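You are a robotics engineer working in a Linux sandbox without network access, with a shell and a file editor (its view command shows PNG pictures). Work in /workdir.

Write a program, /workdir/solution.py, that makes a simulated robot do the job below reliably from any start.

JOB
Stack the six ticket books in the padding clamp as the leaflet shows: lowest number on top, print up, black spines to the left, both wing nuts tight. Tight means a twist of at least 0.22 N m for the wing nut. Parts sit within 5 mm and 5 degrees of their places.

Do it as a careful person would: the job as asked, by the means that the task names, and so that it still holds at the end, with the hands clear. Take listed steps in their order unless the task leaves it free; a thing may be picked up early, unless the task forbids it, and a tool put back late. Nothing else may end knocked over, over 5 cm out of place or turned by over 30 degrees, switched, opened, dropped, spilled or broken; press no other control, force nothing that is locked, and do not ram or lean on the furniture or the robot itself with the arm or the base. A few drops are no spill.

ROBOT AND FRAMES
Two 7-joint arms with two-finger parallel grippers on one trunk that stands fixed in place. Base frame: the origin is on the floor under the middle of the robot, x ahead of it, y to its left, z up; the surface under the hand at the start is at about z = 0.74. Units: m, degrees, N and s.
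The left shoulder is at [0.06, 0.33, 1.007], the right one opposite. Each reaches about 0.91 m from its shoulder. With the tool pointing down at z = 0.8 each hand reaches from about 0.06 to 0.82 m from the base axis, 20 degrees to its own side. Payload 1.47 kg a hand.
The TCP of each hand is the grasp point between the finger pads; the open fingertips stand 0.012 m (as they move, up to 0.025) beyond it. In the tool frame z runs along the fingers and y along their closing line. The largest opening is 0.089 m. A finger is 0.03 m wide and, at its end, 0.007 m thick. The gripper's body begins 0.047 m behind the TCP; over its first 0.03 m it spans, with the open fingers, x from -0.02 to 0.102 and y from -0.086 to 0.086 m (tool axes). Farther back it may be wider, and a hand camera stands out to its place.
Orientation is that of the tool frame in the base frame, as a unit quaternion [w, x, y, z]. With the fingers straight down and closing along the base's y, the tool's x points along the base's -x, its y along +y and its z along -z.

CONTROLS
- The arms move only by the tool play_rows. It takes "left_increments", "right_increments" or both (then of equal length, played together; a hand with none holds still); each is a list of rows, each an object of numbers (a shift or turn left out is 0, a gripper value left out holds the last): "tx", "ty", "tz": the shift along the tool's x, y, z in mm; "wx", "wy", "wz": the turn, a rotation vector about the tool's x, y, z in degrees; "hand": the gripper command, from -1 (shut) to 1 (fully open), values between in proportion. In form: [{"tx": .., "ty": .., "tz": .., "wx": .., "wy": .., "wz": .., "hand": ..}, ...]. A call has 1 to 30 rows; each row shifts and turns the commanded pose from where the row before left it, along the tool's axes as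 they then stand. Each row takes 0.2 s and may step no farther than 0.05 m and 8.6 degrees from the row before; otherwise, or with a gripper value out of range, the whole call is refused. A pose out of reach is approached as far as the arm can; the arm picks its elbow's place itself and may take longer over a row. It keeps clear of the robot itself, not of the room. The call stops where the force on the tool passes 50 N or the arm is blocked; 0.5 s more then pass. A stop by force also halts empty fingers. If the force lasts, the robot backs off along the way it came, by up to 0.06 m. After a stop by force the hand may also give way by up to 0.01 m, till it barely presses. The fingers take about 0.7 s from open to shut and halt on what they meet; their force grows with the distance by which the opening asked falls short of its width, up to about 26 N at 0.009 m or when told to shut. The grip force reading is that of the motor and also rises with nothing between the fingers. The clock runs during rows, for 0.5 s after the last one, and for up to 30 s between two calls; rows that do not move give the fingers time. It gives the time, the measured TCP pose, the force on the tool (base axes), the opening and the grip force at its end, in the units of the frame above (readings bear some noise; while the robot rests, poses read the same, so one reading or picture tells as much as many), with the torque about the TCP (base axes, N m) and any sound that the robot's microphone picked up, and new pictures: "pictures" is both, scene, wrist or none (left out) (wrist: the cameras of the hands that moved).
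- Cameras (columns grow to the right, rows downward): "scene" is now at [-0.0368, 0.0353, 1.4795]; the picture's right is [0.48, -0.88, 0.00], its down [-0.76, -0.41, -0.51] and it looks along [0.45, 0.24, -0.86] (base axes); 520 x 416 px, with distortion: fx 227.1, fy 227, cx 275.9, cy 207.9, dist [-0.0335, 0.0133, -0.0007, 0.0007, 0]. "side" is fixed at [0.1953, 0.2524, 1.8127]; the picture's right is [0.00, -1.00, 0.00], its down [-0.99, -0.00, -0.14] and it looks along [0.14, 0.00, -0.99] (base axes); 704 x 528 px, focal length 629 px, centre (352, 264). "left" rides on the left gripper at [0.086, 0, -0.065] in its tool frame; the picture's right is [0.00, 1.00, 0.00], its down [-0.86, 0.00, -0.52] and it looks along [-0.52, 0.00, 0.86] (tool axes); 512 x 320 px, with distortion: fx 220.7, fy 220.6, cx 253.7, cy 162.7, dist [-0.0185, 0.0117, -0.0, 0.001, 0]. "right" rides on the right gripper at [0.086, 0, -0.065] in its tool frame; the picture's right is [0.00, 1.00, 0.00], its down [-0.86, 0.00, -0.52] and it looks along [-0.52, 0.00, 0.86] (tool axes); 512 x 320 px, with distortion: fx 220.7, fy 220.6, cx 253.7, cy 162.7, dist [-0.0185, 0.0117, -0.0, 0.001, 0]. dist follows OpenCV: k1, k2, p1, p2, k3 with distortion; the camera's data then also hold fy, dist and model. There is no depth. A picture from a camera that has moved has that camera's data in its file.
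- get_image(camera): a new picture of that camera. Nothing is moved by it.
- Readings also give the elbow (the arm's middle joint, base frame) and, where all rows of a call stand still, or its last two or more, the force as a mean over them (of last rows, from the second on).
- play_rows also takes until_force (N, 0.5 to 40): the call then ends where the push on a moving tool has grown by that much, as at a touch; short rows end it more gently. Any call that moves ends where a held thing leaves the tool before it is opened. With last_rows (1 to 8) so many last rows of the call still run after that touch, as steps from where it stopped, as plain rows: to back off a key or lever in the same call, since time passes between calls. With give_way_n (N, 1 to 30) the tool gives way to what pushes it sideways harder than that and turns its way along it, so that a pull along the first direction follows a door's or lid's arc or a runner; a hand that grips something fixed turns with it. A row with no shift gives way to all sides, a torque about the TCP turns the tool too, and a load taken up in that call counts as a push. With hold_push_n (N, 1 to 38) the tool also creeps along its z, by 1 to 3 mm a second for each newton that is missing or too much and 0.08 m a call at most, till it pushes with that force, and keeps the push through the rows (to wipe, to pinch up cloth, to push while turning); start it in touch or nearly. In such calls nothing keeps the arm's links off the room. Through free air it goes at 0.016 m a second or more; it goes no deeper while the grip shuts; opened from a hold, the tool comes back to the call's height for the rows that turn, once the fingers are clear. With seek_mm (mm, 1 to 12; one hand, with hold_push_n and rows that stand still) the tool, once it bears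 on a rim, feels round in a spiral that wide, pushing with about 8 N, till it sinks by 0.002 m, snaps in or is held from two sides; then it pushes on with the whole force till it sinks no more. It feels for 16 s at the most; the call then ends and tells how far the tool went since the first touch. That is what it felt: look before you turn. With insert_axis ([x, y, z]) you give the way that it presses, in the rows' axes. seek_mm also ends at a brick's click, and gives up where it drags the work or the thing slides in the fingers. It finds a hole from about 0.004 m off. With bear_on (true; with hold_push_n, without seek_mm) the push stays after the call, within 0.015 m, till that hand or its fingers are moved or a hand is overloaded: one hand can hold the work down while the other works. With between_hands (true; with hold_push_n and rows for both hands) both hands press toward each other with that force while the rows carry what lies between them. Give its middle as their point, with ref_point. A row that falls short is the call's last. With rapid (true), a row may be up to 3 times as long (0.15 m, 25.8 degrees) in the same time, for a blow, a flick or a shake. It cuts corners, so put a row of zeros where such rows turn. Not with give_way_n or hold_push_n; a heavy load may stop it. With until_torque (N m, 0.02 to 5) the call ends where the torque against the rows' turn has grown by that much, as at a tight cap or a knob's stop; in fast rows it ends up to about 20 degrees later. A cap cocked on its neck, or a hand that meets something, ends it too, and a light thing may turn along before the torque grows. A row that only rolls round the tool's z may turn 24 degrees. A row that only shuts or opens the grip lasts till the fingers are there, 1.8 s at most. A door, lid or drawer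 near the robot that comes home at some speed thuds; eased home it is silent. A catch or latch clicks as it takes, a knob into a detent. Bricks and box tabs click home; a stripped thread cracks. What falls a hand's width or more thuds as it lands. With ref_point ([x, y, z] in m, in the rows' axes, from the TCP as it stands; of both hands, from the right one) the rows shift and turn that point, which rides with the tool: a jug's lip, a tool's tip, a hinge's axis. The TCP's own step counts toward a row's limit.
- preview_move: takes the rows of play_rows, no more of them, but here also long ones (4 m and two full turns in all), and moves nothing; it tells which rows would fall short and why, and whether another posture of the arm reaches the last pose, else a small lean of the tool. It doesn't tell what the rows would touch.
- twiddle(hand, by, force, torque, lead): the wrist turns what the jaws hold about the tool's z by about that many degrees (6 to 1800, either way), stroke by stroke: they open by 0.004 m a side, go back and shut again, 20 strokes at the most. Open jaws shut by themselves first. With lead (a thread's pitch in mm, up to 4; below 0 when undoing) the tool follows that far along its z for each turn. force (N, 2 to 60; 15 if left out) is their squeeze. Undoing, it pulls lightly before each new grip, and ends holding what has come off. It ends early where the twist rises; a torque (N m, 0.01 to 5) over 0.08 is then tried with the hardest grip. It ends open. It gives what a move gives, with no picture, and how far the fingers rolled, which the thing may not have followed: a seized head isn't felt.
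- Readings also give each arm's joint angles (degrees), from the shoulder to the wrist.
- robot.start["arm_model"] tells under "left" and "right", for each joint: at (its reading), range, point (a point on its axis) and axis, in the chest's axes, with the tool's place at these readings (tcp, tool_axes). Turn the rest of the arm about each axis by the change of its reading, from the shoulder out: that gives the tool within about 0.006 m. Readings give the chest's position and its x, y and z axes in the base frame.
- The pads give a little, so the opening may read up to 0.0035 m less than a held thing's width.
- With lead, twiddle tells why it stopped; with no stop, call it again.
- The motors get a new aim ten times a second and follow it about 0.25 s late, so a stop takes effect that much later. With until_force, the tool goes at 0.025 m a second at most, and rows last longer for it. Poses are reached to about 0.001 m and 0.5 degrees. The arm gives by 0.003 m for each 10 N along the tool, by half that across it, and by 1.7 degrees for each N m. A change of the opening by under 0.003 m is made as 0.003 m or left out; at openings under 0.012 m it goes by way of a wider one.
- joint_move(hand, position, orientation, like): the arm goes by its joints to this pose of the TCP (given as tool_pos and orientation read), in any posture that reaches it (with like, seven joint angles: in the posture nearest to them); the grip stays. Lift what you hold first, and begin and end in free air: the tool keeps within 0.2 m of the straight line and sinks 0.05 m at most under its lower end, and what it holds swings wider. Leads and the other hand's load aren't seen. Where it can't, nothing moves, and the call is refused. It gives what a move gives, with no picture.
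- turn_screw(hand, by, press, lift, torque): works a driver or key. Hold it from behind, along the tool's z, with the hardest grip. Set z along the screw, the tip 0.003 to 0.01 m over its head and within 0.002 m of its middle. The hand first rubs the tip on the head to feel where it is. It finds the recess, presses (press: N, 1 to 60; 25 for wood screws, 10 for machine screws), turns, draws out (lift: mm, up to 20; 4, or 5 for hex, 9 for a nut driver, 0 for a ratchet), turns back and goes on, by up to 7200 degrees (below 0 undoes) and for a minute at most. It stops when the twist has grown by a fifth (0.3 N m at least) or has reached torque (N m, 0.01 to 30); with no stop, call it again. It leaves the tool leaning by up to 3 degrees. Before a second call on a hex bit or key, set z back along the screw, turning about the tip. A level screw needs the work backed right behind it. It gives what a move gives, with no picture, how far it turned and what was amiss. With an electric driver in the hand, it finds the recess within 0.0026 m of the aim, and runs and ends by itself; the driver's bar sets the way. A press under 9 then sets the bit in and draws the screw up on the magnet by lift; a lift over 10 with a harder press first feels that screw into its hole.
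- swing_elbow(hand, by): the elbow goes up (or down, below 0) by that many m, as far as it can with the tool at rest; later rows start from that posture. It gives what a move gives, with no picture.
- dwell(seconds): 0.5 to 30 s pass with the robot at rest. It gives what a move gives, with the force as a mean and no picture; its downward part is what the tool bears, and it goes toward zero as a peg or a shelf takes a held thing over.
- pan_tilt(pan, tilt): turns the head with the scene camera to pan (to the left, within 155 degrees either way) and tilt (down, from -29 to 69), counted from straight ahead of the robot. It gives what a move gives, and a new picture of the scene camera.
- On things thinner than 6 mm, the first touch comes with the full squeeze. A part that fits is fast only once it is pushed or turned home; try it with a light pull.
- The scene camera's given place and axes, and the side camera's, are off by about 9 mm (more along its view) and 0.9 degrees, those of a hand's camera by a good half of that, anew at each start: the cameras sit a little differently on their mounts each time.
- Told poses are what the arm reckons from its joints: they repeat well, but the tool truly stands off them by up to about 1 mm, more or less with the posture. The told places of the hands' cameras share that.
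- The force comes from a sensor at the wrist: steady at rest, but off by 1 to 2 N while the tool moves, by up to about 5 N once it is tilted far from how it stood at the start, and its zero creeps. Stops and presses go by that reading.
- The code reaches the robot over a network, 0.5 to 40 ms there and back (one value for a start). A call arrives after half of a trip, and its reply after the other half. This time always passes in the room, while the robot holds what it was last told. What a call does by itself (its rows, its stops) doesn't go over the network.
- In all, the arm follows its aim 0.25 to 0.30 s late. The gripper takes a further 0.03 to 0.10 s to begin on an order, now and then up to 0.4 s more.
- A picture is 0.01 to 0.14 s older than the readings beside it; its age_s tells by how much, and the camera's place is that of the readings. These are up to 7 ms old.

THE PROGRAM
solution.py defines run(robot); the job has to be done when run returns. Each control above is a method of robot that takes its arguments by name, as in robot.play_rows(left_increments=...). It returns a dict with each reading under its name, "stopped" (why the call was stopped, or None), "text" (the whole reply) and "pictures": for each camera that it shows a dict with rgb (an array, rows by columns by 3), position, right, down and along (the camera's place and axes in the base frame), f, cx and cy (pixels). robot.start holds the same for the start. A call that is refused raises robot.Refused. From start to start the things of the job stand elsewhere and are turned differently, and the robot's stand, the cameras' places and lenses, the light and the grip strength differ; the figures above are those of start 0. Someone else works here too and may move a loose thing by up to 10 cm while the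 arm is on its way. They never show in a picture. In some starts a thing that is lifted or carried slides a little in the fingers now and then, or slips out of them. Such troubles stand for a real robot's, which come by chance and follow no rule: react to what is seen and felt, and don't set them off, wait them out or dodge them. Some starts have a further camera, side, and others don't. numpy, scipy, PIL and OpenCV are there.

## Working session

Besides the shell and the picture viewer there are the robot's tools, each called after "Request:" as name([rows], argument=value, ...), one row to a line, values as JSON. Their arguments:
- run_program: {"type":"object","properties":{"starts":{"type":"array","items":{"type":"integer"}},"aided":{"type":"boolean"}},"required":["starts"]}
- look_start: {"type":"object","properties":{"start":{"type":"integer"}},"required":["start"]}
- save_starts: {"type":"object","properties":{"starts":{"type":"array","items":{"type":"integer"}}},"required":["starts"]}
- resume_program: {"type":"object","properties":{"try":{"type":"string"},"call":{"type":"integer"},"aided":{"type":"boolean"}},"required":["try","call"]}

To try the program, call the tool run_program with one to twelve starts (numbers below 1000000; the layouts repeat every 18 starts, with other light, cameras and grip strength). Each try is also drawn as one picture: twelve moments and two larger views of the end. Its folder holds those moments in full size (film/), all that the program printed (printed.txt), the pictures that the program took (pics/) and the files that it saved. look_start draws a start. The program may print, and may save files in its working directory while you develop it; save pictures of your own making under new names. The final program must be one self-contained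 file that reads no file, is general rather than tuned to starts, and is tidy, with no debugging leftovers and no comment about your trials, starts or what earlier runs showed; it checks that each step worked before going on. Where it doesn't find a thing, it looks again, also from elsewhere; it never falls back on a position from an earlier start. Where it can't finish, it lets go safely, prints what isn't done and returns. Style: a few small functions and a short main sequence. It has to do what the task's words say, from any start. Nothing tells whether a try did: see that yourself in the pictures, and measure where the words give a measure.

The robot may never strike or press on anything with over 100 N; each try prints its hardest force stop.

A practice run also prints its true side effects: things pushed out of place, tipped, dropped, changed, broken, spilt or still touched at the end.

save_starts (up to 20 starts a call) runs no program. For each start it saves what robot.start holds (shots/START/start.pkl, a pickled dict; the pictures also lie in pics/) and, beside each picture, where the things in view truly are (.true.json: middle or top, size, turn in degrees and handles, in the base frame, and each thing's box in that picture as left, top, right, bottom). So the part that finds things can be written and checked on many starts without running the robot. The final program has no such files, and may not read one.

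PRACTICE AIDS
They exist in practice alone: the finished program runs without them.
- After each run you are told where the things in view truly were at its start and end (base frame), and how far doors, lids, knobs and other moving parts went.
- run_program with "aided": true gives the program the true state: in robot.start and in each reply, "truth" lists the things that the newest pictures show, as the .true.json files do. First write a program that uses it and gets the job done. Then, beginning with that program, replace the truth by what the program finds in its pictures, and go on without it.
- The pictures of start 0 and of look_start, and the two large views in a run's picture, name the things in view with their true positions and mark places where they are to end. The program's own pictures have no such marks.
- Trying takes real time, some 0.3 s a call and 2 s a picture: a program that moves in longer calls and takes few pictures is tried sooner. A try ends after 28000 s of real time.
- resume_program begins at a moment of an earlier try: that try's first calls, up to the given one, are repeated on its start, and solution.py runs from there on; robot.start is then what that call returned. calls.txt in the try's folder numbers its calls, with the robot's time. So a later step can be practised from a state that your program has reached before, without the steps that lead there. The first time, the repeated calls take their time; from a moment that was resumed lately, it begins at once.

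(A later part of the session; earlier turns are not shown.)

Request:
run_program(starts=[55,62,65,66,67,68,69,70,71,72,73,74], aided=true)

```text
start 55: the program ran to its end; ended at 1305 s after 705 calls; force stops 0; side effects: none; picture: runs/035_start55/film.png
truly, at the start (base frame, m): corner guide middle [0.573, -0.052, 0.819], turned -90.0 degrees; corner guide middle [0.573, -0.122, 0.819], turned -90.0 degrees; orange ticket book middle [0.344, 0.38, 0.76], turned -90.0 degrees; blue ticket book middle [0.423, -0.087, 0.76], turned -86.0 degrees; green ticket book middle [0.501, 0.38, 0.76], turned -90.0 degrees; pink ticket book middle [0.422, 0.38, 0.76], turned -90.0 degrees; yellow ticket book middle [0.344, -0.1, 0.76], turned -90.0 degrees; white ticket book middle [0.58, 0.38, 0.76], turned -90.0 degrees; pressing board middle [0.501, -0.1, 0.758], turned -90.0 degrees; pressing board middle [0.52, 0.14, 0.758], turned -90.0 degrees; top bar middle [0.581, 0.14, 0.758], turned -90.0 degrees; steel collar middle [0.507, 0.479, 0.756], turned -148.0 degrees; steel collar middle [0.556, -0.182, 0.756], turned -179.0 degrees; wing nut middle [0.372, 0.5, 0.763], turned 35.0 degrees; wing nut middle [0.455, -0.225, 0.763], turned -164.0 degrees; padding clamp base middle [0.417, 0.14, 0.839], turned -90.0 degrees
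truly, at the end (base frame, m): corner guide middle [0.438, 0.205, 0.823], turned 0.0 degrees; corner guide middle [0.438, 0.075, 0.823], turned -90.0 degrees; orange ticket book middle [0.415, 0.14, 0.793], turned -92.0 degrees; blue ticket book middle [0.416, 0.14, 0.809], turned -91.0 degrees; green ticket book middle [0.417, 0.141, 0.824], turned -90.0 degrees; pink ticket book middle [0.418, 0.14, 0.84], turned -90.0 degrees; yellow ticket book middle [0.417, 0.14, 0.856], turned -90.0 degrees; white ticket book middle [0.417, 0.139, 0.872], turned -90.0 degrees; pressing board middle [0.416, 0.14, 0.78], turned -91.0 degrees; pressing board middle [0.417, 0.139, 0.886], turned 90.0 degrees; top bar middle [0.417, 0.141, 0.898], turned 90.0 degrees; steel collar middle [0.417, 0.248, 0.908], turned 136.0 degrees; steel collar middle [0.417, 0.032, 0.908], turned 155.0 degrees; wing nut middle [0.417, 0.248, 0.923], turned 2.0 degrees; wing nut middle [0.417, 0.032, 0.922], turned 97.0 degrees
[704] The books are stacked in the clamp and both wing nuts are tight.
sim 1305s calls 705 views 125 real 1627s cpu 114s

start 62: the program ran to its end; ended at 1273 s after 705 calls; force stops 0; side effects: none; picture: runs/035_start62/film.png
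truly, at the start (base frame, m): corner guide middle [0.522, 0.048, 0.819], turned -90.0 degrees; corner guide middle [0.523, -0.022, 0.819], turned -90.0 degrees; orange ticket book middle [0.294, 0.48, 0.76], turned -90.0 degrees; blue ticket book middle [0.372, 0.0, 0.76], turned -90.0 degrees; green ticket book middle [0.451, 0.48, 0.76], turned -90.0 degrees; pink ticket book middle [0.372, 0.48, 0.76], turned -90.0 degrees; yellow ticket book middle [0.294, 0.0, 0.76], turned -90.0 degrees; white ticket book middle [0.53, 0.48, 0.76], turned -90.0 degrees; pressing board middle [0.451, 0.0, 0.758], turned -90.0 degrees; pressing board middle [0.47, 0.24, 0.758], turned -90.0 degrees; top bar middle [0.531, 0.24, 0.758], turned -90.0 degrees; steel collar middle [0.267, 0.601, 0.756], turned -173.0 degrees; steel collar middle [0.522, -0.134, 0.756], turned -93.0 degrees; wing nut middle [0.352, 0.598, 0.763], turned 0.0 degrees; wing nut middle [0.463, -0.129, 0.763], turned 167.0 degrees; padding clamp base middle [0.367, 0.24, 0.839], turned -90.0 degrees
truly, at the end (base frame, m): corner guide middle [0.388, 0.174, 0.823], turned -92.0 degrees; corner guide middle [0.396, 0.308, 0.824], turned -2.0 degrees; orange ticket book middle [0.367, 0.241, 0.793], turned -90.0 degrees; blue ticket book middle [0.366, 0.241, 0.809], turned -93.0 degrees; green ticket book middle [0.368, 0.24, 0.825], turned -91.0 degrees; pink ticket book middle [0.366, 0.239, 0.84], turned -91.0 degrees; yellow ticket book middle [0.366, 0.24, 0.856], turned -92.0 degrees; white ticket book middle [0.365, 0.239, 0.872], turned -92.0 degrees; pressing board middle [0.367, 0.24, 0.78], turned 89.0 degrees; pressing board middle [0.366, 0.239, 0.886], turned 88.0 degrees; top bar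 middle [0.369, 0.24, 0.898], turned -92.0 degrees; steel collar middle [0.372, 0.347, 0.908], turned 115.0 degrees; steel collar middle [0.365, 0.132, 0.908], turned -61.0 degrees; wing nut middle [0.366, 0.132, 0.923], turned -57.0 degrees; wing nut middle [0.372, 0.348, 0.923], turned 169.0 degrees; padding clamp base middle [0.369, 0.24, 0.839], turned -92.0 degrees
[482] Trouble with the wing nut: it doesn't sit in its place.
[704] The books are stacked in the clamp and both wing nuts are tight.
sim 1273s calls 705 views 127 real 1452s cpu 123s

start 65: the program ran to its end; ended at 1446 s after 777 calls; force stops 0; side effects: none; picture: runs/035_start65/film.png
truly, at the start (base frame, m): corner guide middle [0.622, 0.048, 0.819], turned -90.0 degrees; corner guide middle [0.623, -0.022, 0.819], turned -90.0 degrees; orange ticket book middle [0.363, 0.457, 0.76], turned 102.0 degrees; blue ticket book middle [0.472, 0.0, 0.76], turned -90.0 degrees; green ticket book middle [0.551, 0.48, 0.76], turned -90.0 degrees; pink ticket book middle [0.472, 0.48, 0.76], turned -90.0 degrees; yellow ticket book middle [0.394, 0.0, 0.76], turned -90.0 degrees; white ticket book middle [0.637, 0.505, 0.76], turned 103.0 degrees; pressing board middle [0.551, 0.0, 0.758], turned -90.0 degrees; pressing board middle [0.57, 0.24, 0.758], turned -90.0 degrees; top bar middle [0.631, 0.24, 0.758], turned -90.0 degrees; steel collar middle [0.44, 0.642, 0.752], turned -3.0 degrees; steel collar middle [0.377, -0.13, 0.756], turned 166.0 degrees; wing nut middle [0.406, 0.571, 0.763], turned 23.0 degrees; wing nut middle [0.416, -0.168, 0.749], turned 164.0 degrees; padding clamp base middle [0.467, 0.24, 0.839], turned -90.0 degrees
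truly, at the end (base frame, m): corner guide middle [0.487, 0.175, 0.824], turned -90.0 degrees; corner guide middle [0.486, 0.305, 0.824], turned 0.0 degrees; orange ticket book middle [0.464, 0.24, 0.793], turned -89.0 degrees; blue ticket book middle [0.464, 0.241, 0.809], turned -91.0 degrees; green ticket book middle [0.466, 0.24, 0.825], turned -90.0 degrees; pink ticket book middle [0.466, 0.24, 0.84], turned -90.0 degrees; yellow ticket book middle [0.466, 0.241, 0.856], turned -90.0 degrees; white ticket book middle [0.467, 0.24, 0.872], turned -90.0 degrees; pressing board middle [0.463, 0.24, 0.78], turned -90.0 degrees; pressing board middle [0.466, 0.241, 0.886], turned 90.0 degrees; top bar middle [0.466, 0.241, 0.898], turned 90.0 degrees; steel collar middle [0.466, 0.348, 0.908], turned -15.0 degrees; steel collar middle [0.467, 0.133, 0.908], turned -81.0 degrees; wing nut middle [0.466, 0.133, 0.923], turned 60.0 degrees; wing nut middle [0.465, 0.349, 0.923], turned 100.0 degrees; padding clamp base middle [0.466, 0.241, 0.839], turned -90.0 degrees
[193] Trouble with the ticket book: something is in the fingers' way.
[422] Trouble with the collar: something is in the fingers' way.
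[776] The books are stacked in the clamp and both wing nuts are tight.
sim 1446s calls 777 views 142 real 1737s cpu 144s

start 66: the program ran to its end; ended at 1280 s after 710 calls; force stops 0; side effects: none; picture: runs/035_start66/film.png
truly, at the start (base frame, m): corner guide middle [0.523, 0.097, 0.819], turned -90.0 degrees; corner guide middle [0.523, 0.027, 0.819], turned -90.0 degrees; orange ticket book middle [0.294, 0.53, 0.76], turned -90.0 degrees; blue ticket book middle [0.372, 0.05, 0.76], turned -90.0 degrees; green ticket book middle [0.451, 0.53, 0.76], turned -90.0 degrees; pink ticket book middle [0.372, 0.53, 0.76], turned -90.0 degrees; yellow ticket book middle [0.294, 0.05, 0.76], turned -90.0 degrees; white ticket book middle [0.53, 0.53, 0.76], turned -90.0 degrees; pressing board middle [0.526, -0.062, 0.758], turned 153.0 degrees; pressing board middle [0.47, 0.29, 0.758], turned -90.0 degrees; top bar middle [0.531, 0.29, 0.758], turned -90.0 degrees; steel collar middle [0.554, 0.648, 0.756], turned 147.0 degrees; steel collar middle [0.27, 0.183, 0.756], turned -58.0 degrees; wing nut middle [0.352, 0.634, 0.763], turned 68.0 degrees; wing nut middle [0.315, -0.082, 0.763], turned -97.0 degrees; padding clamp base middle [0.367, 0.29, 0.839], turned -90.0 degrees
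truly, at the end (base frame, m): corner guide middle [0.386, 0.224, 0.824], turned -89.0 degrees; corner guide middle [0.387, 0.354, 0.823], turned -1.0 degrees; orange ticket book middle [0.364, 0.29, 0.793], turned -89.0 degrees; blue ticket book middle [0.364, 0.289, 0.809], turned -93.0 degrees; green ticket book middle [0.366, 0.29, 0.824], turned -91.0 degrees; pink ticket book middle [0.366, 0.29, 0.84], turned -91.0 degrees; yellow ticket book middle [0.365, 0.29, 0.856], turned -91.0 degrees; white ticket book middle [0.365, 0.289, 0.872], turned -91.0 degrees; pressing board middle [0.363, 0.288, 0.78], turned 91.0 degrees; pressing board middle [0.366, 0.288, 0.886], turned -90.0 degrees; top bar middle [0.366, 0.29, 0.898], turned -91.0 degrees; steel collar middle [0.368, 0.398, 0.908], turned 31.0 degrees; steel collar middle [0.365, 0.182, 0.908], turned -48.0 degrees; wing nut middle [0.364, 0.182, 0.922], turned -152.0 degrees; wing nut middle [0.367, 0.398, 0.923], turned -2.0 degrees; padding clamp base middle [0.365, 0.29, 0.839], turned -91.0 degrees
[709] The books are stacked in the clamp and both wing nuts are tight.
sim 1280s calls 710 views 128 real 1533s cpu 128s

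start 67: the program ran to its end; ended at 1258 s after 742 calls; force stops 0; side effects: none; picture: runs/035_start67/film.png
truly, at the start (base frame, m): corner guide middle [0.572, 0.098, 0.819], turned -90.0 degrees; corner guide middle [0.572, 0.028, 0.819], turned -90.0 degrees; orange ticket book middle [0.344, 0.53, 0.76], turned -90.0 degrees; blue ticket book middle [0.474, 0.075, 0.76], turned -9.0 degrees; green ticket book middle [0.501, 0.53, 0.76], turned -90.0 degrees; pink ticket book middle [0.422, 0.53, 0.76], turned -90.0 degrees; yellow ticket book middle [0.344, 0.05, 0.76], turned -90.0 degrees; white ticket book middle [0.58, 0.53, 0.76], turned -90.0 degrees; pressing board middle [0.579, -0.088, 0.758], turned 165.0 degrees; pressing board middle [0.52, 0.29, 0.758], turned -90.0 degrees; top bar middle [0.581, 0.29, 0.758], turned -90.0 degrees; steel collar middle [0.615, 0.635, 0.756], turned -136.0 degrees; steel collar middle [0.329, -0.072, 0.756], turned 83.0 degrees; wing nut middle [0.414, 0.658, 0.763], turned -154.0 degrees; wing nut middle [0.423, -0.079, 0.763], turned 77.0 degrees; padding clamp base middle [0.417, 0.29, 0.839], turned -90.0 degrees
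truly, at the end (base frame, m): corner guide middle [0.438, 0.225, 0.823], turned -90.0 degrees; corner guide middle [0.437, 0.355, 0.823], turned 0.0 degrees; orange ticket book middle [0.415, 0.29, 0.793], turned -88.0 degrees; blue ticket book middle [0.415, 0.291, 0.809], turned -91.0 degrees; green ticket book middle [0.417, 0.29, 0.825], turned -90.0 degrees; pink ticket book middle [0.417, 0.289, 0.84], turned -90.0 degrees; yellow ticket book middle [0.416, 0.291, 0.856], turned -90.0 degrees; white ticket book middle [0.416, 0.29, 0.872], turned -90.0 degrees; pressing board middle [0.416, 0.29, 0.78], turned -89.0 degrees; pressing board middle [0.418, 0.29, 0.886], turned -90.0 degrees; top bar middle [0.417, 0.29, 0.898], turned 90.0 degrees; steel collar middle [0.417, 0.399, 0.908], turned -93.0 degrees; steel collar middle [0.417, 0.182, 0.908], turned 38.0 degrees; wing nut middle [0.417, 0.182, 0.922], turned 89.0 degrees; wing nut middle [0.417, 0.398, 0.923], turned 179.0 degrees; padding clamp base middle [0.417, 0.29, 0.839], turned -90.0 degrees
[195] Trouble with the ticket book: something is in the fingers' way.
[741] The books are stacked in the clamp and both wing nuts are tight.
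sim 1258s calls 742 views 130 real 1410s cpu 116s

start 68: the program ran to its end; ended at 1069 s after 509 calls; force stops 0; side effects: none; picture: runs/035_start68/film.png
truly, at the start (base frame, m): corner guide middle [0.623, -0.003, 0.819], turned -90.0 degrees; corner guide middle [0.623, -0.073, 0.819], turned -90.0 degrees; orange ticket book middle [0.359, 0.318, 0.76], turned -91.0 degrees; blue ticket book middle [0.472, -0.05, 0.76], turned -90.0 degrees; green ticket book middle [0.551, 0.43, 0.76], turned -90.0 degrees; pink ticket book middle [0.472, 0.43, 0.76], turned -90.0 degrees; yellow ticket book middle [0.394, -0.05, 0.76], turned -90.0 degrees; white ticket book middle [0.63, 0.43, 0.76], turned -90.0 degrees; pressing board middle [0.55, -0.039, 0.758], turned 95.0 degrees; pressing board middle [0.577, 0.234, 0.758], turned -91.0 degrees; top bar middle [0.631, 0.19, 0.758], turned -90.0 degrees; steel collar middle [0.611, 0.567, 0.756], turned 172.0 degrees; steel collar middle [0.362, 0.087, 0.756], turned -69.0 degrees; wing nut middle [0.398, 0.452, 0.763], turned 35.0 degrees; wing nut middle [0.551, -0.172, 0.763], turned -43.0 degrees; padding clamp base middle [0.467, 0.19, 0.839], turned -90.0 degrees
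truly, at the end (base frame, m): corner guide middle [0.488, 0.124, 0.823], turned -90.0 degrees; corner guide middle [0.488, 0.255, 0.823], turned -2.0 degrees; orange ticket book middle [0.362, 0.321, 0.76], turned -91.0 degrees; blue ticket book middle [0.472, -0.05, 0.76], turned -90.0 degrees; green ticket book middle [0.551, 0.43, 0.76], turned -90.0 degrees; pink ticket book middle [0.472, 0.43, 0.76], turned -90.0 degrees; yellow ticket book middle [0.394, -0.05, 0.76], turned -90.0 degrees; white ticket book middle [0.63, 0.43, 0.76], turned -90.0 degrees; pressing board middle [0.468, 0.188, 0.78], turned 90.0 degrees; pressing board middle [0.577, 0.234, 0.758], turned -91.0 degrees; top bar middle [0.631, 0.19, 0.758], turned -90.0 degrees; steel collar middle [0.611, 0.567, 0.756], turned 172.0 degrees; steel collar middle [0.362, 0.087, 0.756], turned -69.0 degrees; wing nut middle [0.398, 0.452, 0.763], turned 35.0 degrees; wing nut middle [0.551, -0.172, 0.763], turned -43.0 degrees
[163] Trouble with the ticket book: it doesn't go in.
[210] Trouble with the ticket book: it doesn't go in.
[258] Trouble with the ticket book: it doesn't go in.
[305] Trouble with the ticket book: it doesn't go in.
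[354] Trouble with the ticket book: it doesn't go in.
[403] Trouble with the ticket book: it doesn't go in.
[451] Trouble with the ticket book: it doesn't go in.
[501] Trouble with the ticket book: it doesn't go in.
[506] Stopped: the ticket book could not be put in its place. Not done: ticket book, ticket book, ticket book, ticket book, ticket book, ticket book, pressi
sim 1069s calls 509 views 109 real 1171s cpu 77s

start 69: the program ran to its end; ended at 1402 s after 760 calls; force stops 0; side effects: none; picture: runs/035_start69/film.png
truly, at the start (base frame, m): corner guide middle [0.573, -0.002, 0.819], turned -90.0 degrees; corner guide middle [0.573, -0.072, 0.819], turned -90.0 degrees; orange ticket book middle [0.344, 0.43, 0.76], turned -90.0 degrees; blue ticket book middle [0.422, -0.05, 0.76], turned -90.0 degrees; green ticket book middle [0.501, 0.43, 0.76], turned -90.0 degrees; pink ticket book middle [0.422, 0.43, 0.76], turned -90.0 degrees; yellow ticket book middle [0.344, -0.05, 0.76], turned -90.0 degrees; white ticket book middle [0.58, 0.43, 0.76], turned -90.0 degrees; pressing board middle [0.501, -0.05, 0.758], turned -90.0 degrees; pressing board middle [0.52, 0.19, 0.758], turned -90.0 degrees; top bar middle [0.581, 0.19, 0.758], turned -90.0 degrees; steel collar middle [0.578, 0.545, 0.756], turned 100.0 degrees; steel collar middle [0.496, -0.191, 0.756], turned 44.0 degrees; wing nut middle [0.471, 0.589, 0.751], turned -10.0 degrees; wing nut middle [0.362, -0.156, 0.763], turned -153.0 degrees; padding clamp base middle [0.417, 0.19, 0.839], turned -90.0 degrees
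truly, at the end (base frame, m): corner guide middle [0.441, 0.122, 0.824], turned -90.0 degrees; corner guide middle [0.436, 0.256, 0.823], turned 1.0 degrees; orange ticket book middle [0.415, 0.189, 0.794], turned -90.0 degrees; blue ticket book middle [0.415, 0.189, 0.809], turned -90.0 degrees; green ticket book middle [0.415, 0.189, 0.825], turned -89.0 degrees; pink ticket book middle [0.415, 0.188, 0.841], turned -89.0 degrees; yellow ticket book middle [0.414, 0.189, 0.857], turned -89.0 degrees; white ticket book middle [0.414, 0.19, 0.873], turned -89.0 degrees; pressing board middle [0.415, 0.19, 0.78], turned -91.0 degrees; pressing board middle [0.414, 0.19, 0.887], turned -89.0 degrees; top bar middle [0.415, 0.19, 0.899], turned 90.0 degrees; steel collar middle [0.415, 0.299, 0.907], turned 158.0 degrees; steel collar middle [0.416, 0.083, 0.91], turned -15.0 degrees; wing nut middle [0.415, 0.299, 0.922], turned -137.0 degrees; wing nut middle [0.417, 0.083, 0.925], turned 137.0 degrees
[79] Trouble with the corner guide: the hand can't get at it.
[475] Trouble with the wing nut: something is in the fingers' way.
[759] The books are stacked in the clamp and both wing nuts are tight.
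sim 1402s calls 760 views 136 real 1636s cpu 150s

start 70: the program ran to its end; ended at 1367 s after 771 calls; force stops 0; side effects: none; picture: runs/035_start70/film.png
truly, at the start (base frame, m): corner guide middle [0.523, 0.047, 0.819], turned -90.0 degrees; corner guide middle [0.523, -0.023, 0.819], turned -90.0 degrees; orange ticket book middle [0.294, 0.48, 0.76], turned -90.0 degrees; blue ticket book middle [0.372, 0.0, 0.76], turned -90.0 degrees; green ticket book middle [0.451, 0.48, 0.76], turned -90.0 degrees; pink ticket book middle [0.372, 0.48, 0.76], turned -90.0 degrees; yellow ticket book middle [0.294, 0.0, 0.76], turned -90.0 degrees; white ticket book middle [0.537, 0.533, 0.76], turned -85.0 degrees; pressing board middle [0.451, 0.0, 0.758], turned -90.0 degrees; pressing board middle [0.47, 0.24, 0.758], turned -90.0 degrees; top bar middle [0.531, 0.24, 0.758], turned -90.0 degrees; steel collar middle [0.432, 0.598, 0.756], turned -90.0 degrees; steel collar middle [0.286, -0.121, 0.756], turned -23.0 degrees; wing nut middle [0.389, 0.588, 0.763], turned -62.0 degrees; wing nut middle [0.447, -0.104, 0.763], turned -41.0 degrees; padding clamp base middle [0.367, 0.24, 0.839], turned -90.0 degrees
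truly, at the end (base frame, m): corner guide middle [0.386, 0.174, 0.823], turned -89.0 degrees; corner guide middle [0.387, 0.305, 0.823], turned -1.0 degrees; orange ticket book middle [0.363, 0.24, 0.793], turned -89.0 degrees; blue ticket book middle [0.364, 0.24, 0.809], turned -92.0 degrees; green ticket book middle [0.364, 0.24, 0.825], turned -90.0 degrees; pink ticket book middle [0.364, 0.239, 0.84], turned -91.0 degrees; yellow ticket book middle [0.362, 0.241, 0.856], turned -91.0 degrees; white ticket book middle [0.362, 0.24, 0.872], turned -91.0 degrees; pressing board middle [0.364, 0.238, 0.78], turned 91.0 degrees; pressing board middle [0.365, 0.24, 0.886], turned -90.0 degrees; top bar middle [0.365, 0.239, 0.898], turned -90.0 degrees; steel collar middle [0.366, 0.347, 0.908], turned -81.0 degrees; steel collar middle [0.364, 0.132, 0.908], turned 82.0 degrees; wing nut middle [0.365, 0.132, 0.923], turned 120.0 degrees; wing nut middle [0.367, 0.348, 0.922], turned -155.0 degrees; padding clamp base middle [0.366, 0.24, 0.839], turned -90.0 degrees
[467] Trouble with the wing nut: it is not where it was.
[770] The books are stacked in the clamp and both wing nuts are tight.
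sim 1367s calls 771 views 133 real 1606s cpu 122s

start 71: the program ran to its end; ended at 1456 s after 791 calls; force stops 0; side effects: none; picture: runs/035_start71/film.png
truly, at the start (base frame, m): corner guide middle [0.573, -0.102, 0.819], turned -90.0 degrees; corner guide middle [0.573, -0.172, 0.819], turned -90.0 degrees; orange ticket book middle [0.303, 0.262, 0.759], turned -95.0 degrees; blue ticket book middle [0.423, -0.132, 0.76], turned 82.0 degrees; green ticket book middle [0.501, 0.33, 0.76], turned -90.0 degrees; pink ticket book middle [0.393, 0.312, 0.76], turned -101.0 degrees; yellow ticket book middle [0.344, -0.15, 0.76], turned -90.0 degrees; white ticket book middle [0.58, 0.33, 0.76], turned -90.0 degrees; pressing board middle [0.501, -0.15, 0.758], turned -90.0 degrees; pressing board middle [0.52, 0.09, 0.758], turned -90.0 degrees; top bar middle [0.581, 0.09, 0.758], turned -90.0 degrees; steel collar middle [0.497, 0.475, 0.756], turned -173.0 degrees; steel collar middle [0.451, -0.294, 0.756], turned -87.0 degrees; wing nut middle [0.368, 0.502, 0.749], turned -11.0 degrees; wing nut middle [0.385, -0.321, 0.748], turned 6.0 degrees; padding clamp base middle [0.417, 0.09, 0.839], turned -90.0 degrees
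truly, at the end (base frame, m): corner guide middle [0.437, 0.155, 0.823], turned -3.0 degrees; corner guide middle [0.436, 0.025, 0.823], turned -91.0 degrees; orange ticket book middle [0.415, 0.089, 0.793], turned -89.0 degrees; blue ticket book middle [0.415, 0.09, 0.809], turned -90.0 degrees; green ticket book middle [0.416, 0.09, 0.825], turned -90.0 degrees; pink ticket book middle [0.416, 0.09, 0.84], turned -91.0 degrees; yellow ticket book middle [0.415, 0.09, 0.856], turned -91.0 degrees; white ticket book middle [0.416, 0.09, 0.872], turned -91.0 degrees; pressing board middle [0.415, 0.091, 0.78], turned -90.0 degrees; pressing board middle [0.416, 0.09, 0.886], turned -91.0 degrees; top bar middle [0.417, 0.09, 0.898], turned 89.0 degrees; steel collar middle [0.417, 0.198, 0.908], turned 149.0 degrees; steel collar middle [0.415, -0.019, 0.908], turned -121.0 degrees; wing nut middle [0.417, 0.198, 0.923], turned 179.0 degrees; wing nut middle [0.415, -0.018, 0.922], turned -149.0 degrees
[215] Trouble with the ticket book: it has slid in the fingers.
[789] The books are stacked in the clamp and both wing nuts are tight.
sim 1456s calls 791 views 136 real 1609s cpu 140s

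start 72: the program ran to its end; ended at 1268 s after 720 calls; force stops 0; side effects: none; picture: runs/035_start72/film.png
truly, at the start (base frame, m): corner guide middle [0.522, 0.048, 0.819], turned -90.0 degrees; corner guide middle [0.523, -0.022, 0.819], turned -90.0 degrees; orange ticket book middle [0.279, 0.569, 0.76], turned -89.0 degrees; blue ticket book middle [0.372, 0.0, 0.76], turned -90.0 degrees; green ticket book middle [0.451, 0.48, 0.76], turned -90.0 degrees; pink ticket book middle [0.372, 0.48, 0.76], turned -90.0 degrees; yellow ticket book middle [0.292, -0.021, 0.76], turned 98.0 degrees; white ticket book middle [0.53, 0.48, 0.76], turned -90.0 degrees; pressing board middle [0.451, 0.0, 0.758], turned -90.0 degrees; pressing board middle [0.47, 0.24, 0.758], turned -90.0 degrees; top bar middle [0.531, 0.24, 0.758], turned -90.0 degrees; steel collar middle [0.512, 0.603, 0.756], turned 109.0 degrees; steel collar middle [0.25, 0.092, 0.751], turned -55.0 degrees; wing nut middle [0.414, 0.615, 0.763], turned -146.0 degrees; wing nut middle [0.473, -0.13, 0.763], turned -13.0 degrees; padding clamp base middle [0.367, 0.24, 0.839], turned -90.0 degrees
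truly, at the end (base frame, m): corner guide middle [0.387, 0.175, 0.823], turned -90.0 degrees; corner guide middle [0.388, 0.305, 0.823], turned 0.0 degrees; orange ticket book middle [0.365, 0.24, 0.793], turned -89.0 degrees; blue ticket book middle [0.364, 0.24, 0.809], turned -93.0 degrees; green ticket book middle [0.365, 0.24, 0.825], turned -91.0 degrees; pink ticket book middle [0.365, 0.239, 0.84], turned -90.0 degrees; yellow ticket book middle [0.365, 0.239, 0.856], turned -91.0 degrees; white ticket book middle [0.365, 0.239, 0.872], turned -91.0 degrees; pressing board middle [0.365, 0.24, 0.78], turned 91.0 degrees; pressing board middle [0.365, 0.239, 0.886], turned -91.0 degrees; top bar middle [0.366, 0.24, 0.898], turned -90.0 degrees; steel collar middle [0.365, 0.132, 0.908], turned -41.0 degrees; steel collar middle [0.367, 0.347, 0.908], turned 35.0 degrees; wing nut middle [0.367, 0.348, 0.923], turned 90.0 degrees; wing nut middle [0.366, 0.132, 0.923], turned 60.0 degrees; padding clamp base middle [0.366, 0.24, 0.839], turned -90.0 degrees
[719] The books are stacked in the clamp and both wing nuts are tight.
sim 1268s calls 720 views 126 real 1413s cpu 123s

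start 73: the program ran to its end; ended at 2327 s after 1450 calls; force stops 0; side effects: none; picture: runs/035_start73/film.png
truly, at the start (base frame, m): corner guide middle [0.573, -0.052, 0.819], turned -90.0 degrees; corner guide middle [0.573, -0.122, 0.819], turned -90.0 degrees; orange ticket book middle [0.344, 0.38, 0.76], turned -90.0 degrees; blue ticket book middle [0.423, -0.087, 0.76], turned -86.0 degrees; green ticket book middle [0.501, 0.38, 0.76], turned -90.0 degrees; pink ticket book middle [0.422, 0.38, 0.76], turned -90.0 degrees; yellow ticket book middle [0.344, -0.1, 0.76], turned -90.0 degrees; white ticket book middle [0.58, 0.38, 0.76], turned -90.0 degrees; pressing board middle [0.501, -0.1, 0.758], turned -90.0 degrees; pressing board middle [0.52, 0.14, 0.758], turned -90.0 degrees; top bar middle [0.581, 0.14, 0.758], turned -90.0 degrees; steel collar middle [0.507, 0.479, 0.756], turned -148.0 degrees; steel collar middle [0.556, -0.182, 0.756], turned -179.0 degrees; wing nut middle [0.372, 0.5, 0.763], turned 35.0 degrees; wing nut middle [0.455, -0.225, 0.763], turned -164.0 degrees; padding clamp base middle [0.417, 0.14, 0.839], turned -90.0 degrees
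truly, at the end (base frame, m): corner guide middle [0.441, 0.202, 0.823], turned -4.0 degrees; corner guide middle [0.432, 0.072, 0.823], turned -94.0 degrees; orange ticket book middle [0.414, 0.139, 0.794], turned -95.0 degrees; blue ticket book middle [0.414, 0.14, 0.809], turned -95.0 degrees; green ticket book middle [0.415, 0.139, 0.825], turned -94.0 degrees; pink ticket book middle [0.416, 0.139, 0.841], turned -94.0 degrees; yellow ticket book middle [0.416, 0.14, 0.857], turned -94.0 degrees; white ticket book middle [0.415, 0.139, 0.873], turned -94.0 degrees; pressing board middle [0.414, 0.139, 0.78], turned -95.0 degrees; pressing board middle [0.416, 0.14, 0.887], turned -94.0 degrees; top bar middle [0.417, 0.138, 0.899], turned 86.0 degrees; steel collar middle [0.424, 0.246, 0.91], turned -151.0 degrees; steel collar middle [0.409, 0.03, 0.907], turned 161.0 degrees; wing nut middle [0.424, 0.246, 0.925], turned 179.0 degrees; wing nut middle [0.409, 0.031, 0.922], turned 19.0 degrees
[246] Trouble with the ticket book: something is in the fingers' way.
[1447] Stopped: the wing nuts don't get tight. Not done: tightening the nuts.
sim 2327s calls 1450 views 153 real 2948s cpu 120s

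start 74: the program ran to its end; ended at 1405 s after 816 calls; force stops 0; side effects: none; picture: runs/035_start74/film.png
truly, at the start (base frame, m): corner guide middle [0.523, -0.052, 0.819], turned -90.0 degrees; corner guide middle [0.523, -0.122, 0.819], turned -90.0 degrees; orange ticket book middle [0.267, 0.474, 0.76], turned 82.0 degrees; blue ticket book middle [0.372, -0.1, 0.76], turned -90.0 degrees; green ticket book middle [0.451, 0.38, 0.76], turned -90.0 degrees; pink ticket book middle [0.372, 0.38, 0.76], turned -90.0 degrees; yellow ticket book middle [0.294, -0.1, 0.76], turned -90.0 degrees; white ticket book middle [0.544, 0.443, 0.76], turned 95.0 degrees; pressing board middle [0.451, -0.1, 0.758], turned -90.0 degrees; pressing board middle [0.47, 0.14, 0.758], turned -90.0 degrees; top bar middle [0.531, 0.14, 0.758], turned -90.0 degrees; steel collar middle [0.267, 0.235, 0.756], turned 24.0 degrees; steel collar middle [0.575, -0.18, 0.751], turned -57.0 degrees; wing nut middle [0.352, 0.498, 0.763], turned 0.0 degrees; wing nut middle [0.323, -0.241, 0.763], turned 44.0 degrees; padding clamp base middle [0.367, 0.14, 0.839], turned -90.0 degrees
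truly, at the end (base frame, m): corner guide middle [0.374, 0.071, 0.824], turned -83.0 degrees; corner guide middle [0.361, 0.201, 0.823], turned 6.0 degrees; orange ticket book middle [0.345, 0.133, 0.793], turned -84.0 degrees; blue ticket book middle [0.345, 0.133, 0.809], turned -85.0 degrees; green ticket book middle [0.345, 0.133, 0.825], turned -84.0 degrees; pink ticket book middle [0.346, 0.133, 0.84], turned -84.0 degrees; yellow ticket book middle [0.345, 0.132, 0.856], turned -84.0 degrees; white ticket book middle [0.345, 0.133, 0.872], turned -83.0 degrees; pressing board middle [0.345, 0.133, 0.78], turned -85.0 degrees; pressing board middle [0.345, 0.133, 0.886], turned -84.0 degrees; top bar middle [0.346, 0.133, 0.898], turned -84.0 degrees; steel collar middle [0.357, 0.027, 0.908], turned 23.0 degrees; steel collar middle [0.334, 0.241, 0.908], turned 17.0 degrees; wing nut middle [0.335, 0.241, 0.922], turned -108.0 degrees; wing nut middle [0.358, 0.027, 0.923], turned 68.0 degrees
[812] Stopped: a wing nut is not on its rod. Not done: tightening the nuts.
sim 1405s calls 816 views 134 real 1761s cpu 126s
```

```bash
cd /workdir; sed -i 's/\*o\[-8:\]/*o[-int(__import__("os").environ.get("N",8)):]/' tmp/t61.py; N=12 python tmp/t61.py "035*" | cut -c1-420; echo; N=40 python tmp/t61.py "035_start73" "035_start74"
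```

```text
55 R24/-142/w4x1:=0.06 L26/67/w3x1:=0.05 R23/39/w3x1:=0.1 L25/-113/w3x1:=0.05 R23/-139/w3x1:s8+1=0.49 L24/67/w3x1:=0.07 R22/97/w2x1:s3=0.44 L24/-113/w2x1:=0.09 R22/97/w2x1:s3+1=0.57 L23/68/w2x1:s4+12=0.37 R22/97/w2x1:s3+1=0.5 L23/2/w2x1:s3+1=0.7
62 L30/179/w4x6:=0.03 R30/-55/w4x6:=0.04 L27/-97/w4x4:=0.05 R26/-134/w4x3:=0.04 L24/-100/w4x1:=0.04 R24/46/w3x1:=0.05 L24/83/w3x1:=0.08 R24/-133/w3x1:=0.07 L23/-97/w3x1:s7+1=0.51 R23/47/w2x1:s7+1=0.75 L23/170/w2x1:s2+1=0.59 R23/-57/w2x1:s3+1=0.73
65 L30/120/w4x6:+20=0.04 R30/60/w4x6:=0.03 L30/52/w4x6:=0.03 R26/54/w4x4:=0.03 L26/81/w4x4:=0.03 R24/53/w3x1:=0.04 L24/82/w3x1:=0.07 R23/-126/w3x1:s10=0.54 L23/-98/w2x1:s10+1=0.67 R23/60/w2x1:s3=0.41 L23/100/w2x1:s3+1=0.71
66 R27/54/w4x3:=0.03 L26/92/w4x1:=0.04 R25/-126/w4x2:=0.05 L25/-88/w4x1:=0.04 R24/-126/w3x1:=0.06 L24/91/w3x1:=0.04 R23/54/w3x1:=0.1 L24/-87/w2x1:=0.07 R22/-126/w2x1:s4=0.39 L23/93/w2x1:s6=0.42 R22/-152/w2x1:s3+1=0.68 L23/-2/w2x1:s3+1=0.65
67 R25/56/w4x1:=0.02 L25/90/w4x1:=0.03 R24/-123/w4x1:=0.04 L24/-90/w3x1:=0.04 R24/57/w3x1:=0.0 L24/89/w3x1:=0.0 R23/-132/w2x1:s5+20=0.02 L23/-101/w2x1:s4+20=0.08 R23/119/w2x1:s3+10=0.54 L23/-148/w2x1:s4+1=0.7 R22/89/w2x1:s3+1=0.77 L23/179/w2x1:s3+1=0.79
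68
69 L30/179/w4x6:=0.04 R30/-120/w4x6:=0.02 L27/-107/w4x6:=0.06 R26/-135/w3x2:=0.03 L23/-106/w3x2:=0.08 R25/-135/w3x1:s4+16=0.36 L22/-106/w3x1:s4=0.37 R25/151/w3x1:s3+5=0.81 L22/-137/w3x1:s3+1=0.59
70 L23/84/w3x1:=0.09 R25/45/w3x1:=0.04 L23/-95/w3x1:s4=0.44 R24/-133/w3x1:=0.07 L22/-155/w2x1:s3+1=0.52 R24/47/w2x1:=0.08 L22/-155/w2x1:s3+1=0.48 R23/-132/w2x1:s4+20=0.09 L22/-155/w2x1:s3=0.41 R23/162/w2x1:s4+4=0.37 L22/-155/w2x1:s3+1=0.58 R23/120/w2x1:s3+1=0.57
71 R30/-60/w4x6:=0.02 L27/-122/w4x3:=0.0 R27/35/w4x5:=0.02 L25/58/w4x1:=0.02 R24/-144/w3x1:=0.03 L24/-121/w3x1:=0.04 R23/36/w3x1:s8+20=0.08 L24/59/w2x1:=-0.02 R23/-124/w2x1:s4+2=0.54 L23/-136/w2x1:s4+13=0.44 R22/-148/w2x1:s3+1=0.57 L23/179/w2x1:s3+1=0.62
72 L30/-173/w4x6:=0.01 R30/60/w4x6:=0.01 L27/-97/w4x5:=0.03 R26/47/w4x3:=0.02 L24/83/w3x1:=0.07 R25/-133/w3x1:=0.05 L23/-97/w3x1:s8+20=0.02 R24/47/w3x1:=0.07 L23/90/w2x1:s3+1=0.66 R23/-133/w2x1:s10+1=0.64 L23/90/w2x1:s3=0.5 R23/60/w2x1:s3+1=0.61
73 L25/-172/w3x1:s3+6=0.48 R22/22/w3x6:=0.02 L25/179/w3x1:s3+1=0.61 R22/22/w3x6:s4+20=0.09 L25/-178/w3x1:s3+1=0.63 R22/22/w3x6:s4+20=0.03 L25/-179/w3x6:s3+20=0.17 R22/21/w3x6:s4+20=0.12 L25/-178/w3x1:s3+1=0.5 R22/21/w3x1:s3+1=0.61 L25/177/w3x1:s3+1=0.52 R22/19/w3x6:s4+20=0.31
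74 L27/60/w4x5:=0.02 R26/35/w3x3:=0.01 L24/-118/w3x2:s9+12=0.38 R25/-145/w3x1:=0.05 L22/-115/w3x1:s3+1=0.49 R24/34/w3x6:s6+20=0.1 L22/-115/w2x1:s3+1=0.74 R23/70/w2x6:s3+20=0.22 L22/-116/w2x1:s3+1=0.59 R23/59/w2x6:s3+15=0.37 L22/-116/w2x1:s3+1=0.43 R23/58/w2x5:s7+20=0.1

73 L30/-1/w4x4:+20=0.01 R30/-119/w4x6:=-0.01 L29/-171/w4x1:=-0.05 R26/-141/w4x4:=0.0 L28/62/w4x1:=0.0 R24/-141/w4x1:=0.01 L27/-114/w4x1:=-0.02 R23/37/w3x1:=0.02 L27/66/w3x1:=-0.02 R23/-139/w3x1:=-0.03 L26/-116/w3x1:=0.0 R22/31/w3x1:s4+1=0.54 L26/65/w3x1:s9+12=0.35 R22/22/w3x6:s4+20=0.07 L25/-113/w3x1:s3+10=0.43 R22/22/w3x6:s4+20=-0.02 L25/-128/w3x1:s3+10=0.36 R22/22/w3x6:s4+20=0.13 L25/-145/w3x1:s3+5=0.43 R22/22/w3x6:s4+20=0.09 L25/-155/w3x1:s3+5=0.5 R22/22/w3x6:=0.0 L25/-164/w3x1:s3+2=0.45 R22/22/w3x6:s4+20=0.17 L25/-170/w3x1:s3+1=0.63 R22/22/w3x6:=0.01 L25/-171/w3x1:s3+1=0.58 R22/22/w3x6:s4+20=0.14 L25/-172/w3x1:s3+6=0.48 R22/22/w3x6:=0.02 L25/179/w3x1:s3+1=0.61 R22/22/w3x6:s4+20=0.09 L25/-178/w3x1:s3+1=0.63 R22/22/w3x6:s4+20=0.03 L25/-179/w3x6:s3+20=0.17 R22/21/w3x6:s4+20=0.12 L25/-178/w3x1:s3+1=0.5 R22/21/w3x1:s3+1=0.61 L25/177/w3x1:s3+1=0.52 R22/19/w3x6:s4+20=0.31
74 L30/-3/w4x6:=0.0 R30/61/w4x6:=0.01 L27/60/w4x5:=0.02 R26/35/w3x3:=0.01 L24/-118/w3x2:s9+12=0.38 R25/-145/w3x1:=0.05 L22/-115/w3x1:s3+1=0.49 R24/34/w3x6:s6+20=0.1 L22/-115/w2x1:s3+1=0.74 R23/70/w2x6:s3+20=0.22 L22/-116/w2x1:s3+1=0.59 R23/59/w2x6:s3+15=0.37 L22/-116/w2x1:s3+1=0.43 R23/58/w2x5:s7+20=0.1
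```

```bash
cd /workdir && cat tmp/lg.sh; sh tmp/lg.sh 035_start68 95 170 230
```

```text
#!/bin/bash
# lg.sh RUN from to : compact log
awk -v a=$2 -v b=$3 '$1>=a && $1<=b' /workdir/runs/$1/log.txt | grep -v "guide_in\|fit sight_clamp\|as much as was asked\|overviews/\|calib" | sed 's/ J \[.*//; s/; the commanded pose[^[]*//; s/   */ /g' | cut -c1-${4:-200}
 96 192.9 TRUTH corner(488 254 823 1 0)
 97 192.9 view 24 check/bring left yaw -0 lean 0 [497. 262.3 984.3]
 97 192.9 fit check (495.4 261.6 761.0 y0.4 t0.0) 0.89
 97 192.9 STEP pressing board 
 99 195.2 items pressing(552.2 -41.3 752.0 y5.2 t0.0) pressing(580.9 233.3 752.0 y-1.3 t0.0) ticket(394.4 -51.0 752.0 y-0.4 t0.0) ticket(473.4 -51.7 752.0 y-0.3 t0.0) ticket(475.6 432.3 752.0 y-0.3 t0.0) ticket(360.8 319.8 752.0 y
 101 195.2 plan pressing board left cost 0.16 at (552.2 -41.3 752.0 y5.2 t0.0) tool (551.4 -32.3 775.5 y-84.8 t180.0) w0.052 -> (0.0 0.0 22.0 y0.0 t0.0)
 104 203.8 view 26 bring/install left yaw -90 lean 0 [ 469.1 150.6 1020. ]
 107 207.3 view 27 take/bring/install left yaw -85 lean 0 [551. -31.9 835.3]
 107 207.3 fit take (550.5 -39.8 755.0 y5.1 t0.5) 0.77
 107 207.3 fit fit_level (550.3 -39.7 761.0 y-0.1 t0.0) 0.79
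 109 212.2 feel left 0.2 [549.6 -30.8 778.7] F [0.7, 0.2, 0.2]
 110 213.6 grip 0.052 F [0.7, 0.1, 0.0]
 112 217.4 TRUTH pressing(458 188 967 90 0)
 113 217.4 view 28 insert/put/bring left yaw -90 lean 0 [458.9 197.3 986.6]
 113 217.4 in hand [0.2 0.2 0.4] [-0. -0.3 0.1] 0.93
 115 225.3 feel left 3.6 [458.6 197.1 799.7] F [0.5, -0.2, -0.4]
 118 231.1 feel left -0.2 [396.7 197.1 797.5] F [0.6, 0.0, 0.0]
 120 234.3 TRUTH corner(487 125 823 -86 0) pressing(466 189 780 89 0)
 121 234.3 view 29 check/bring left yaw -90 lean 0 [469. 189.3 984.9]
 121 234.3 fit check (467.1 188.4 774.0 y-1.0 t0.0) 0.84
 121 234.3 STEP ticket book 0501
 127 248.5 view 31 views_around/spot_slabs left yaw -90 lean 15 [361.2 370. 879.7]
 127 248.5 read 0501 (360.0 318.0 755.3 y-1.6 t0.3)
 127 248.5 items pressing(580.8 233.3 752.0 y-1.1 t0.0) ticket(394.7 -51.1 752.0 y-0.2 t0.0) ticket(473.2 -51.7 752.0 y-0.3 t0.0) ticket(475.7 432.4 752.0 y-0.3 t0.0) ticket(635.0 431.7 752.0 y0.0 t0.0) ticket(360.5 320.1 752.0 y-
 129 248.5 plan ticket book left cost 0.07 at (360.1 318.0 755.3 y-1.6 t0.0) tool (360.3 327.0 778.8 y-91.6 t180.0) w0.052 -> (0.0 0.0 34.0 y0.0 t0.0)
 132 253.6 view 32 bring/install left yaw -90 lean 0 [ 469.3 151. 1019. ]
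 135 257.2 view 33 take/bring/install left yaw -92 lean 0 [360.4 326.6 839.3]
 135 257.2 fit take (360.1 317.8 754.6 y-1.6 t0.8) 0.81
 135 257.2 fit fit_level (360.1 316.8 762.6 y-0.0 t0.0) 0.88
 137 262.3 feel left -0.6 [360.2 326. 777.5] F [1.0, 0.4, -0.2]
 138 263.7 grip 0.052 F [1.2, -0.2, 0.2]
 140 267.0 TRUTH orange(458 190 968 -90 1)
 141 267.0 view 34 insert/put/bring left yaw -90 lean 0 [458.9 198. 984.9]
 141 267.0 in hand [ 0.2 -0.1 -1.1] [ 0.1 1.2 -0.1] 0.83
 143 274.7 feel left 6.0 [457.9 197.4 812.1] F [0.3, 0.3, -1.3]
 144 276.7 TRUTH orange(458 189 968 -90 1)
 145 276.7 view 35 insert/put/bring left yaw -91 lean 1 [458.7 197.1 985.3]
 145 276.7 in hand [ 0.4 -0.3 -0.9] [-0. 1. -0.2] 0.76
 147 284.3 feel left 7.2 [457.2 198.1 812.5] F [0.2, 0.1, -0.1]
 148 286.2 TRUTH corner(487 255 823 -2 0) pressing(466 189 780 90 0)
 149 286.2 view 36 insert/put/bring left yaw -91 lean 2 [458.2 198. 985.8]
 149 286.2 in hand [-0. -0. -0.1] [-0. 0.3 -0. ] 0.76
 151 293.9 feel left 7.3 [458.5 198.6 812.5] F [0.6, 0.1, -0.3]
 152 295.8 TRUTH corner(487 255 823 -3 0) orange(456 190 968 -90 2)
 153 295.8 view 37 insert/put/bring left yaw -91 lean 3 [456.8 197.3 985.3]
 153 295.8 in hand [ 0. -0. -0.1] [-0.1 0.2 0. ] 0.77
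 155 301.8 feel left 39.3 [458.1 196.8 844.5] F [1.0, 1.0, -0.9]
 156 303.7 TRUTH corner(487 124 823 -86 0) orange(457 190 968 -90 2)
 157 303.7 view 38 insert/put/bring left yaw -91 lean 3 [457.3 197. 985.6]
 157 303.7 in hand [-0. 0. 0.1] [-0. -0.1 0. ] 0.78
 159 309.6 feel left 39.3 [457.8 196.7 844.5] F [0.8, 0.2, -0.5]
 160 311.6 TRUTH padding(467 189 839 -90 0)
 161 311.6 view 39 insert/put/bring left yaw -91 lean 3 [457.6 197.2 985.4]
 161 311.6 in hand [-0. 0. 0.1] [-0. -0. 0.] 0.79
 163 319.3 feel left 6.2 [458.4 196.5 811.5] F [1.2, 1.3, 0.8]
 163 319.3 PRINT Trouble with the ticket book: it doesn't go in.
 164 320.0 grip 0.052 F [0.6, 0.7, 0.6]
 166 326.8 feel left 2.7 [360.2 325.2 778.6] F [0.4, 0.1, 0.3]
 170 334.5 TRUTH corner(487 124 823 -87 0) orange(359 319 760 -92 0) pressing(466 188 780 90 0)
```

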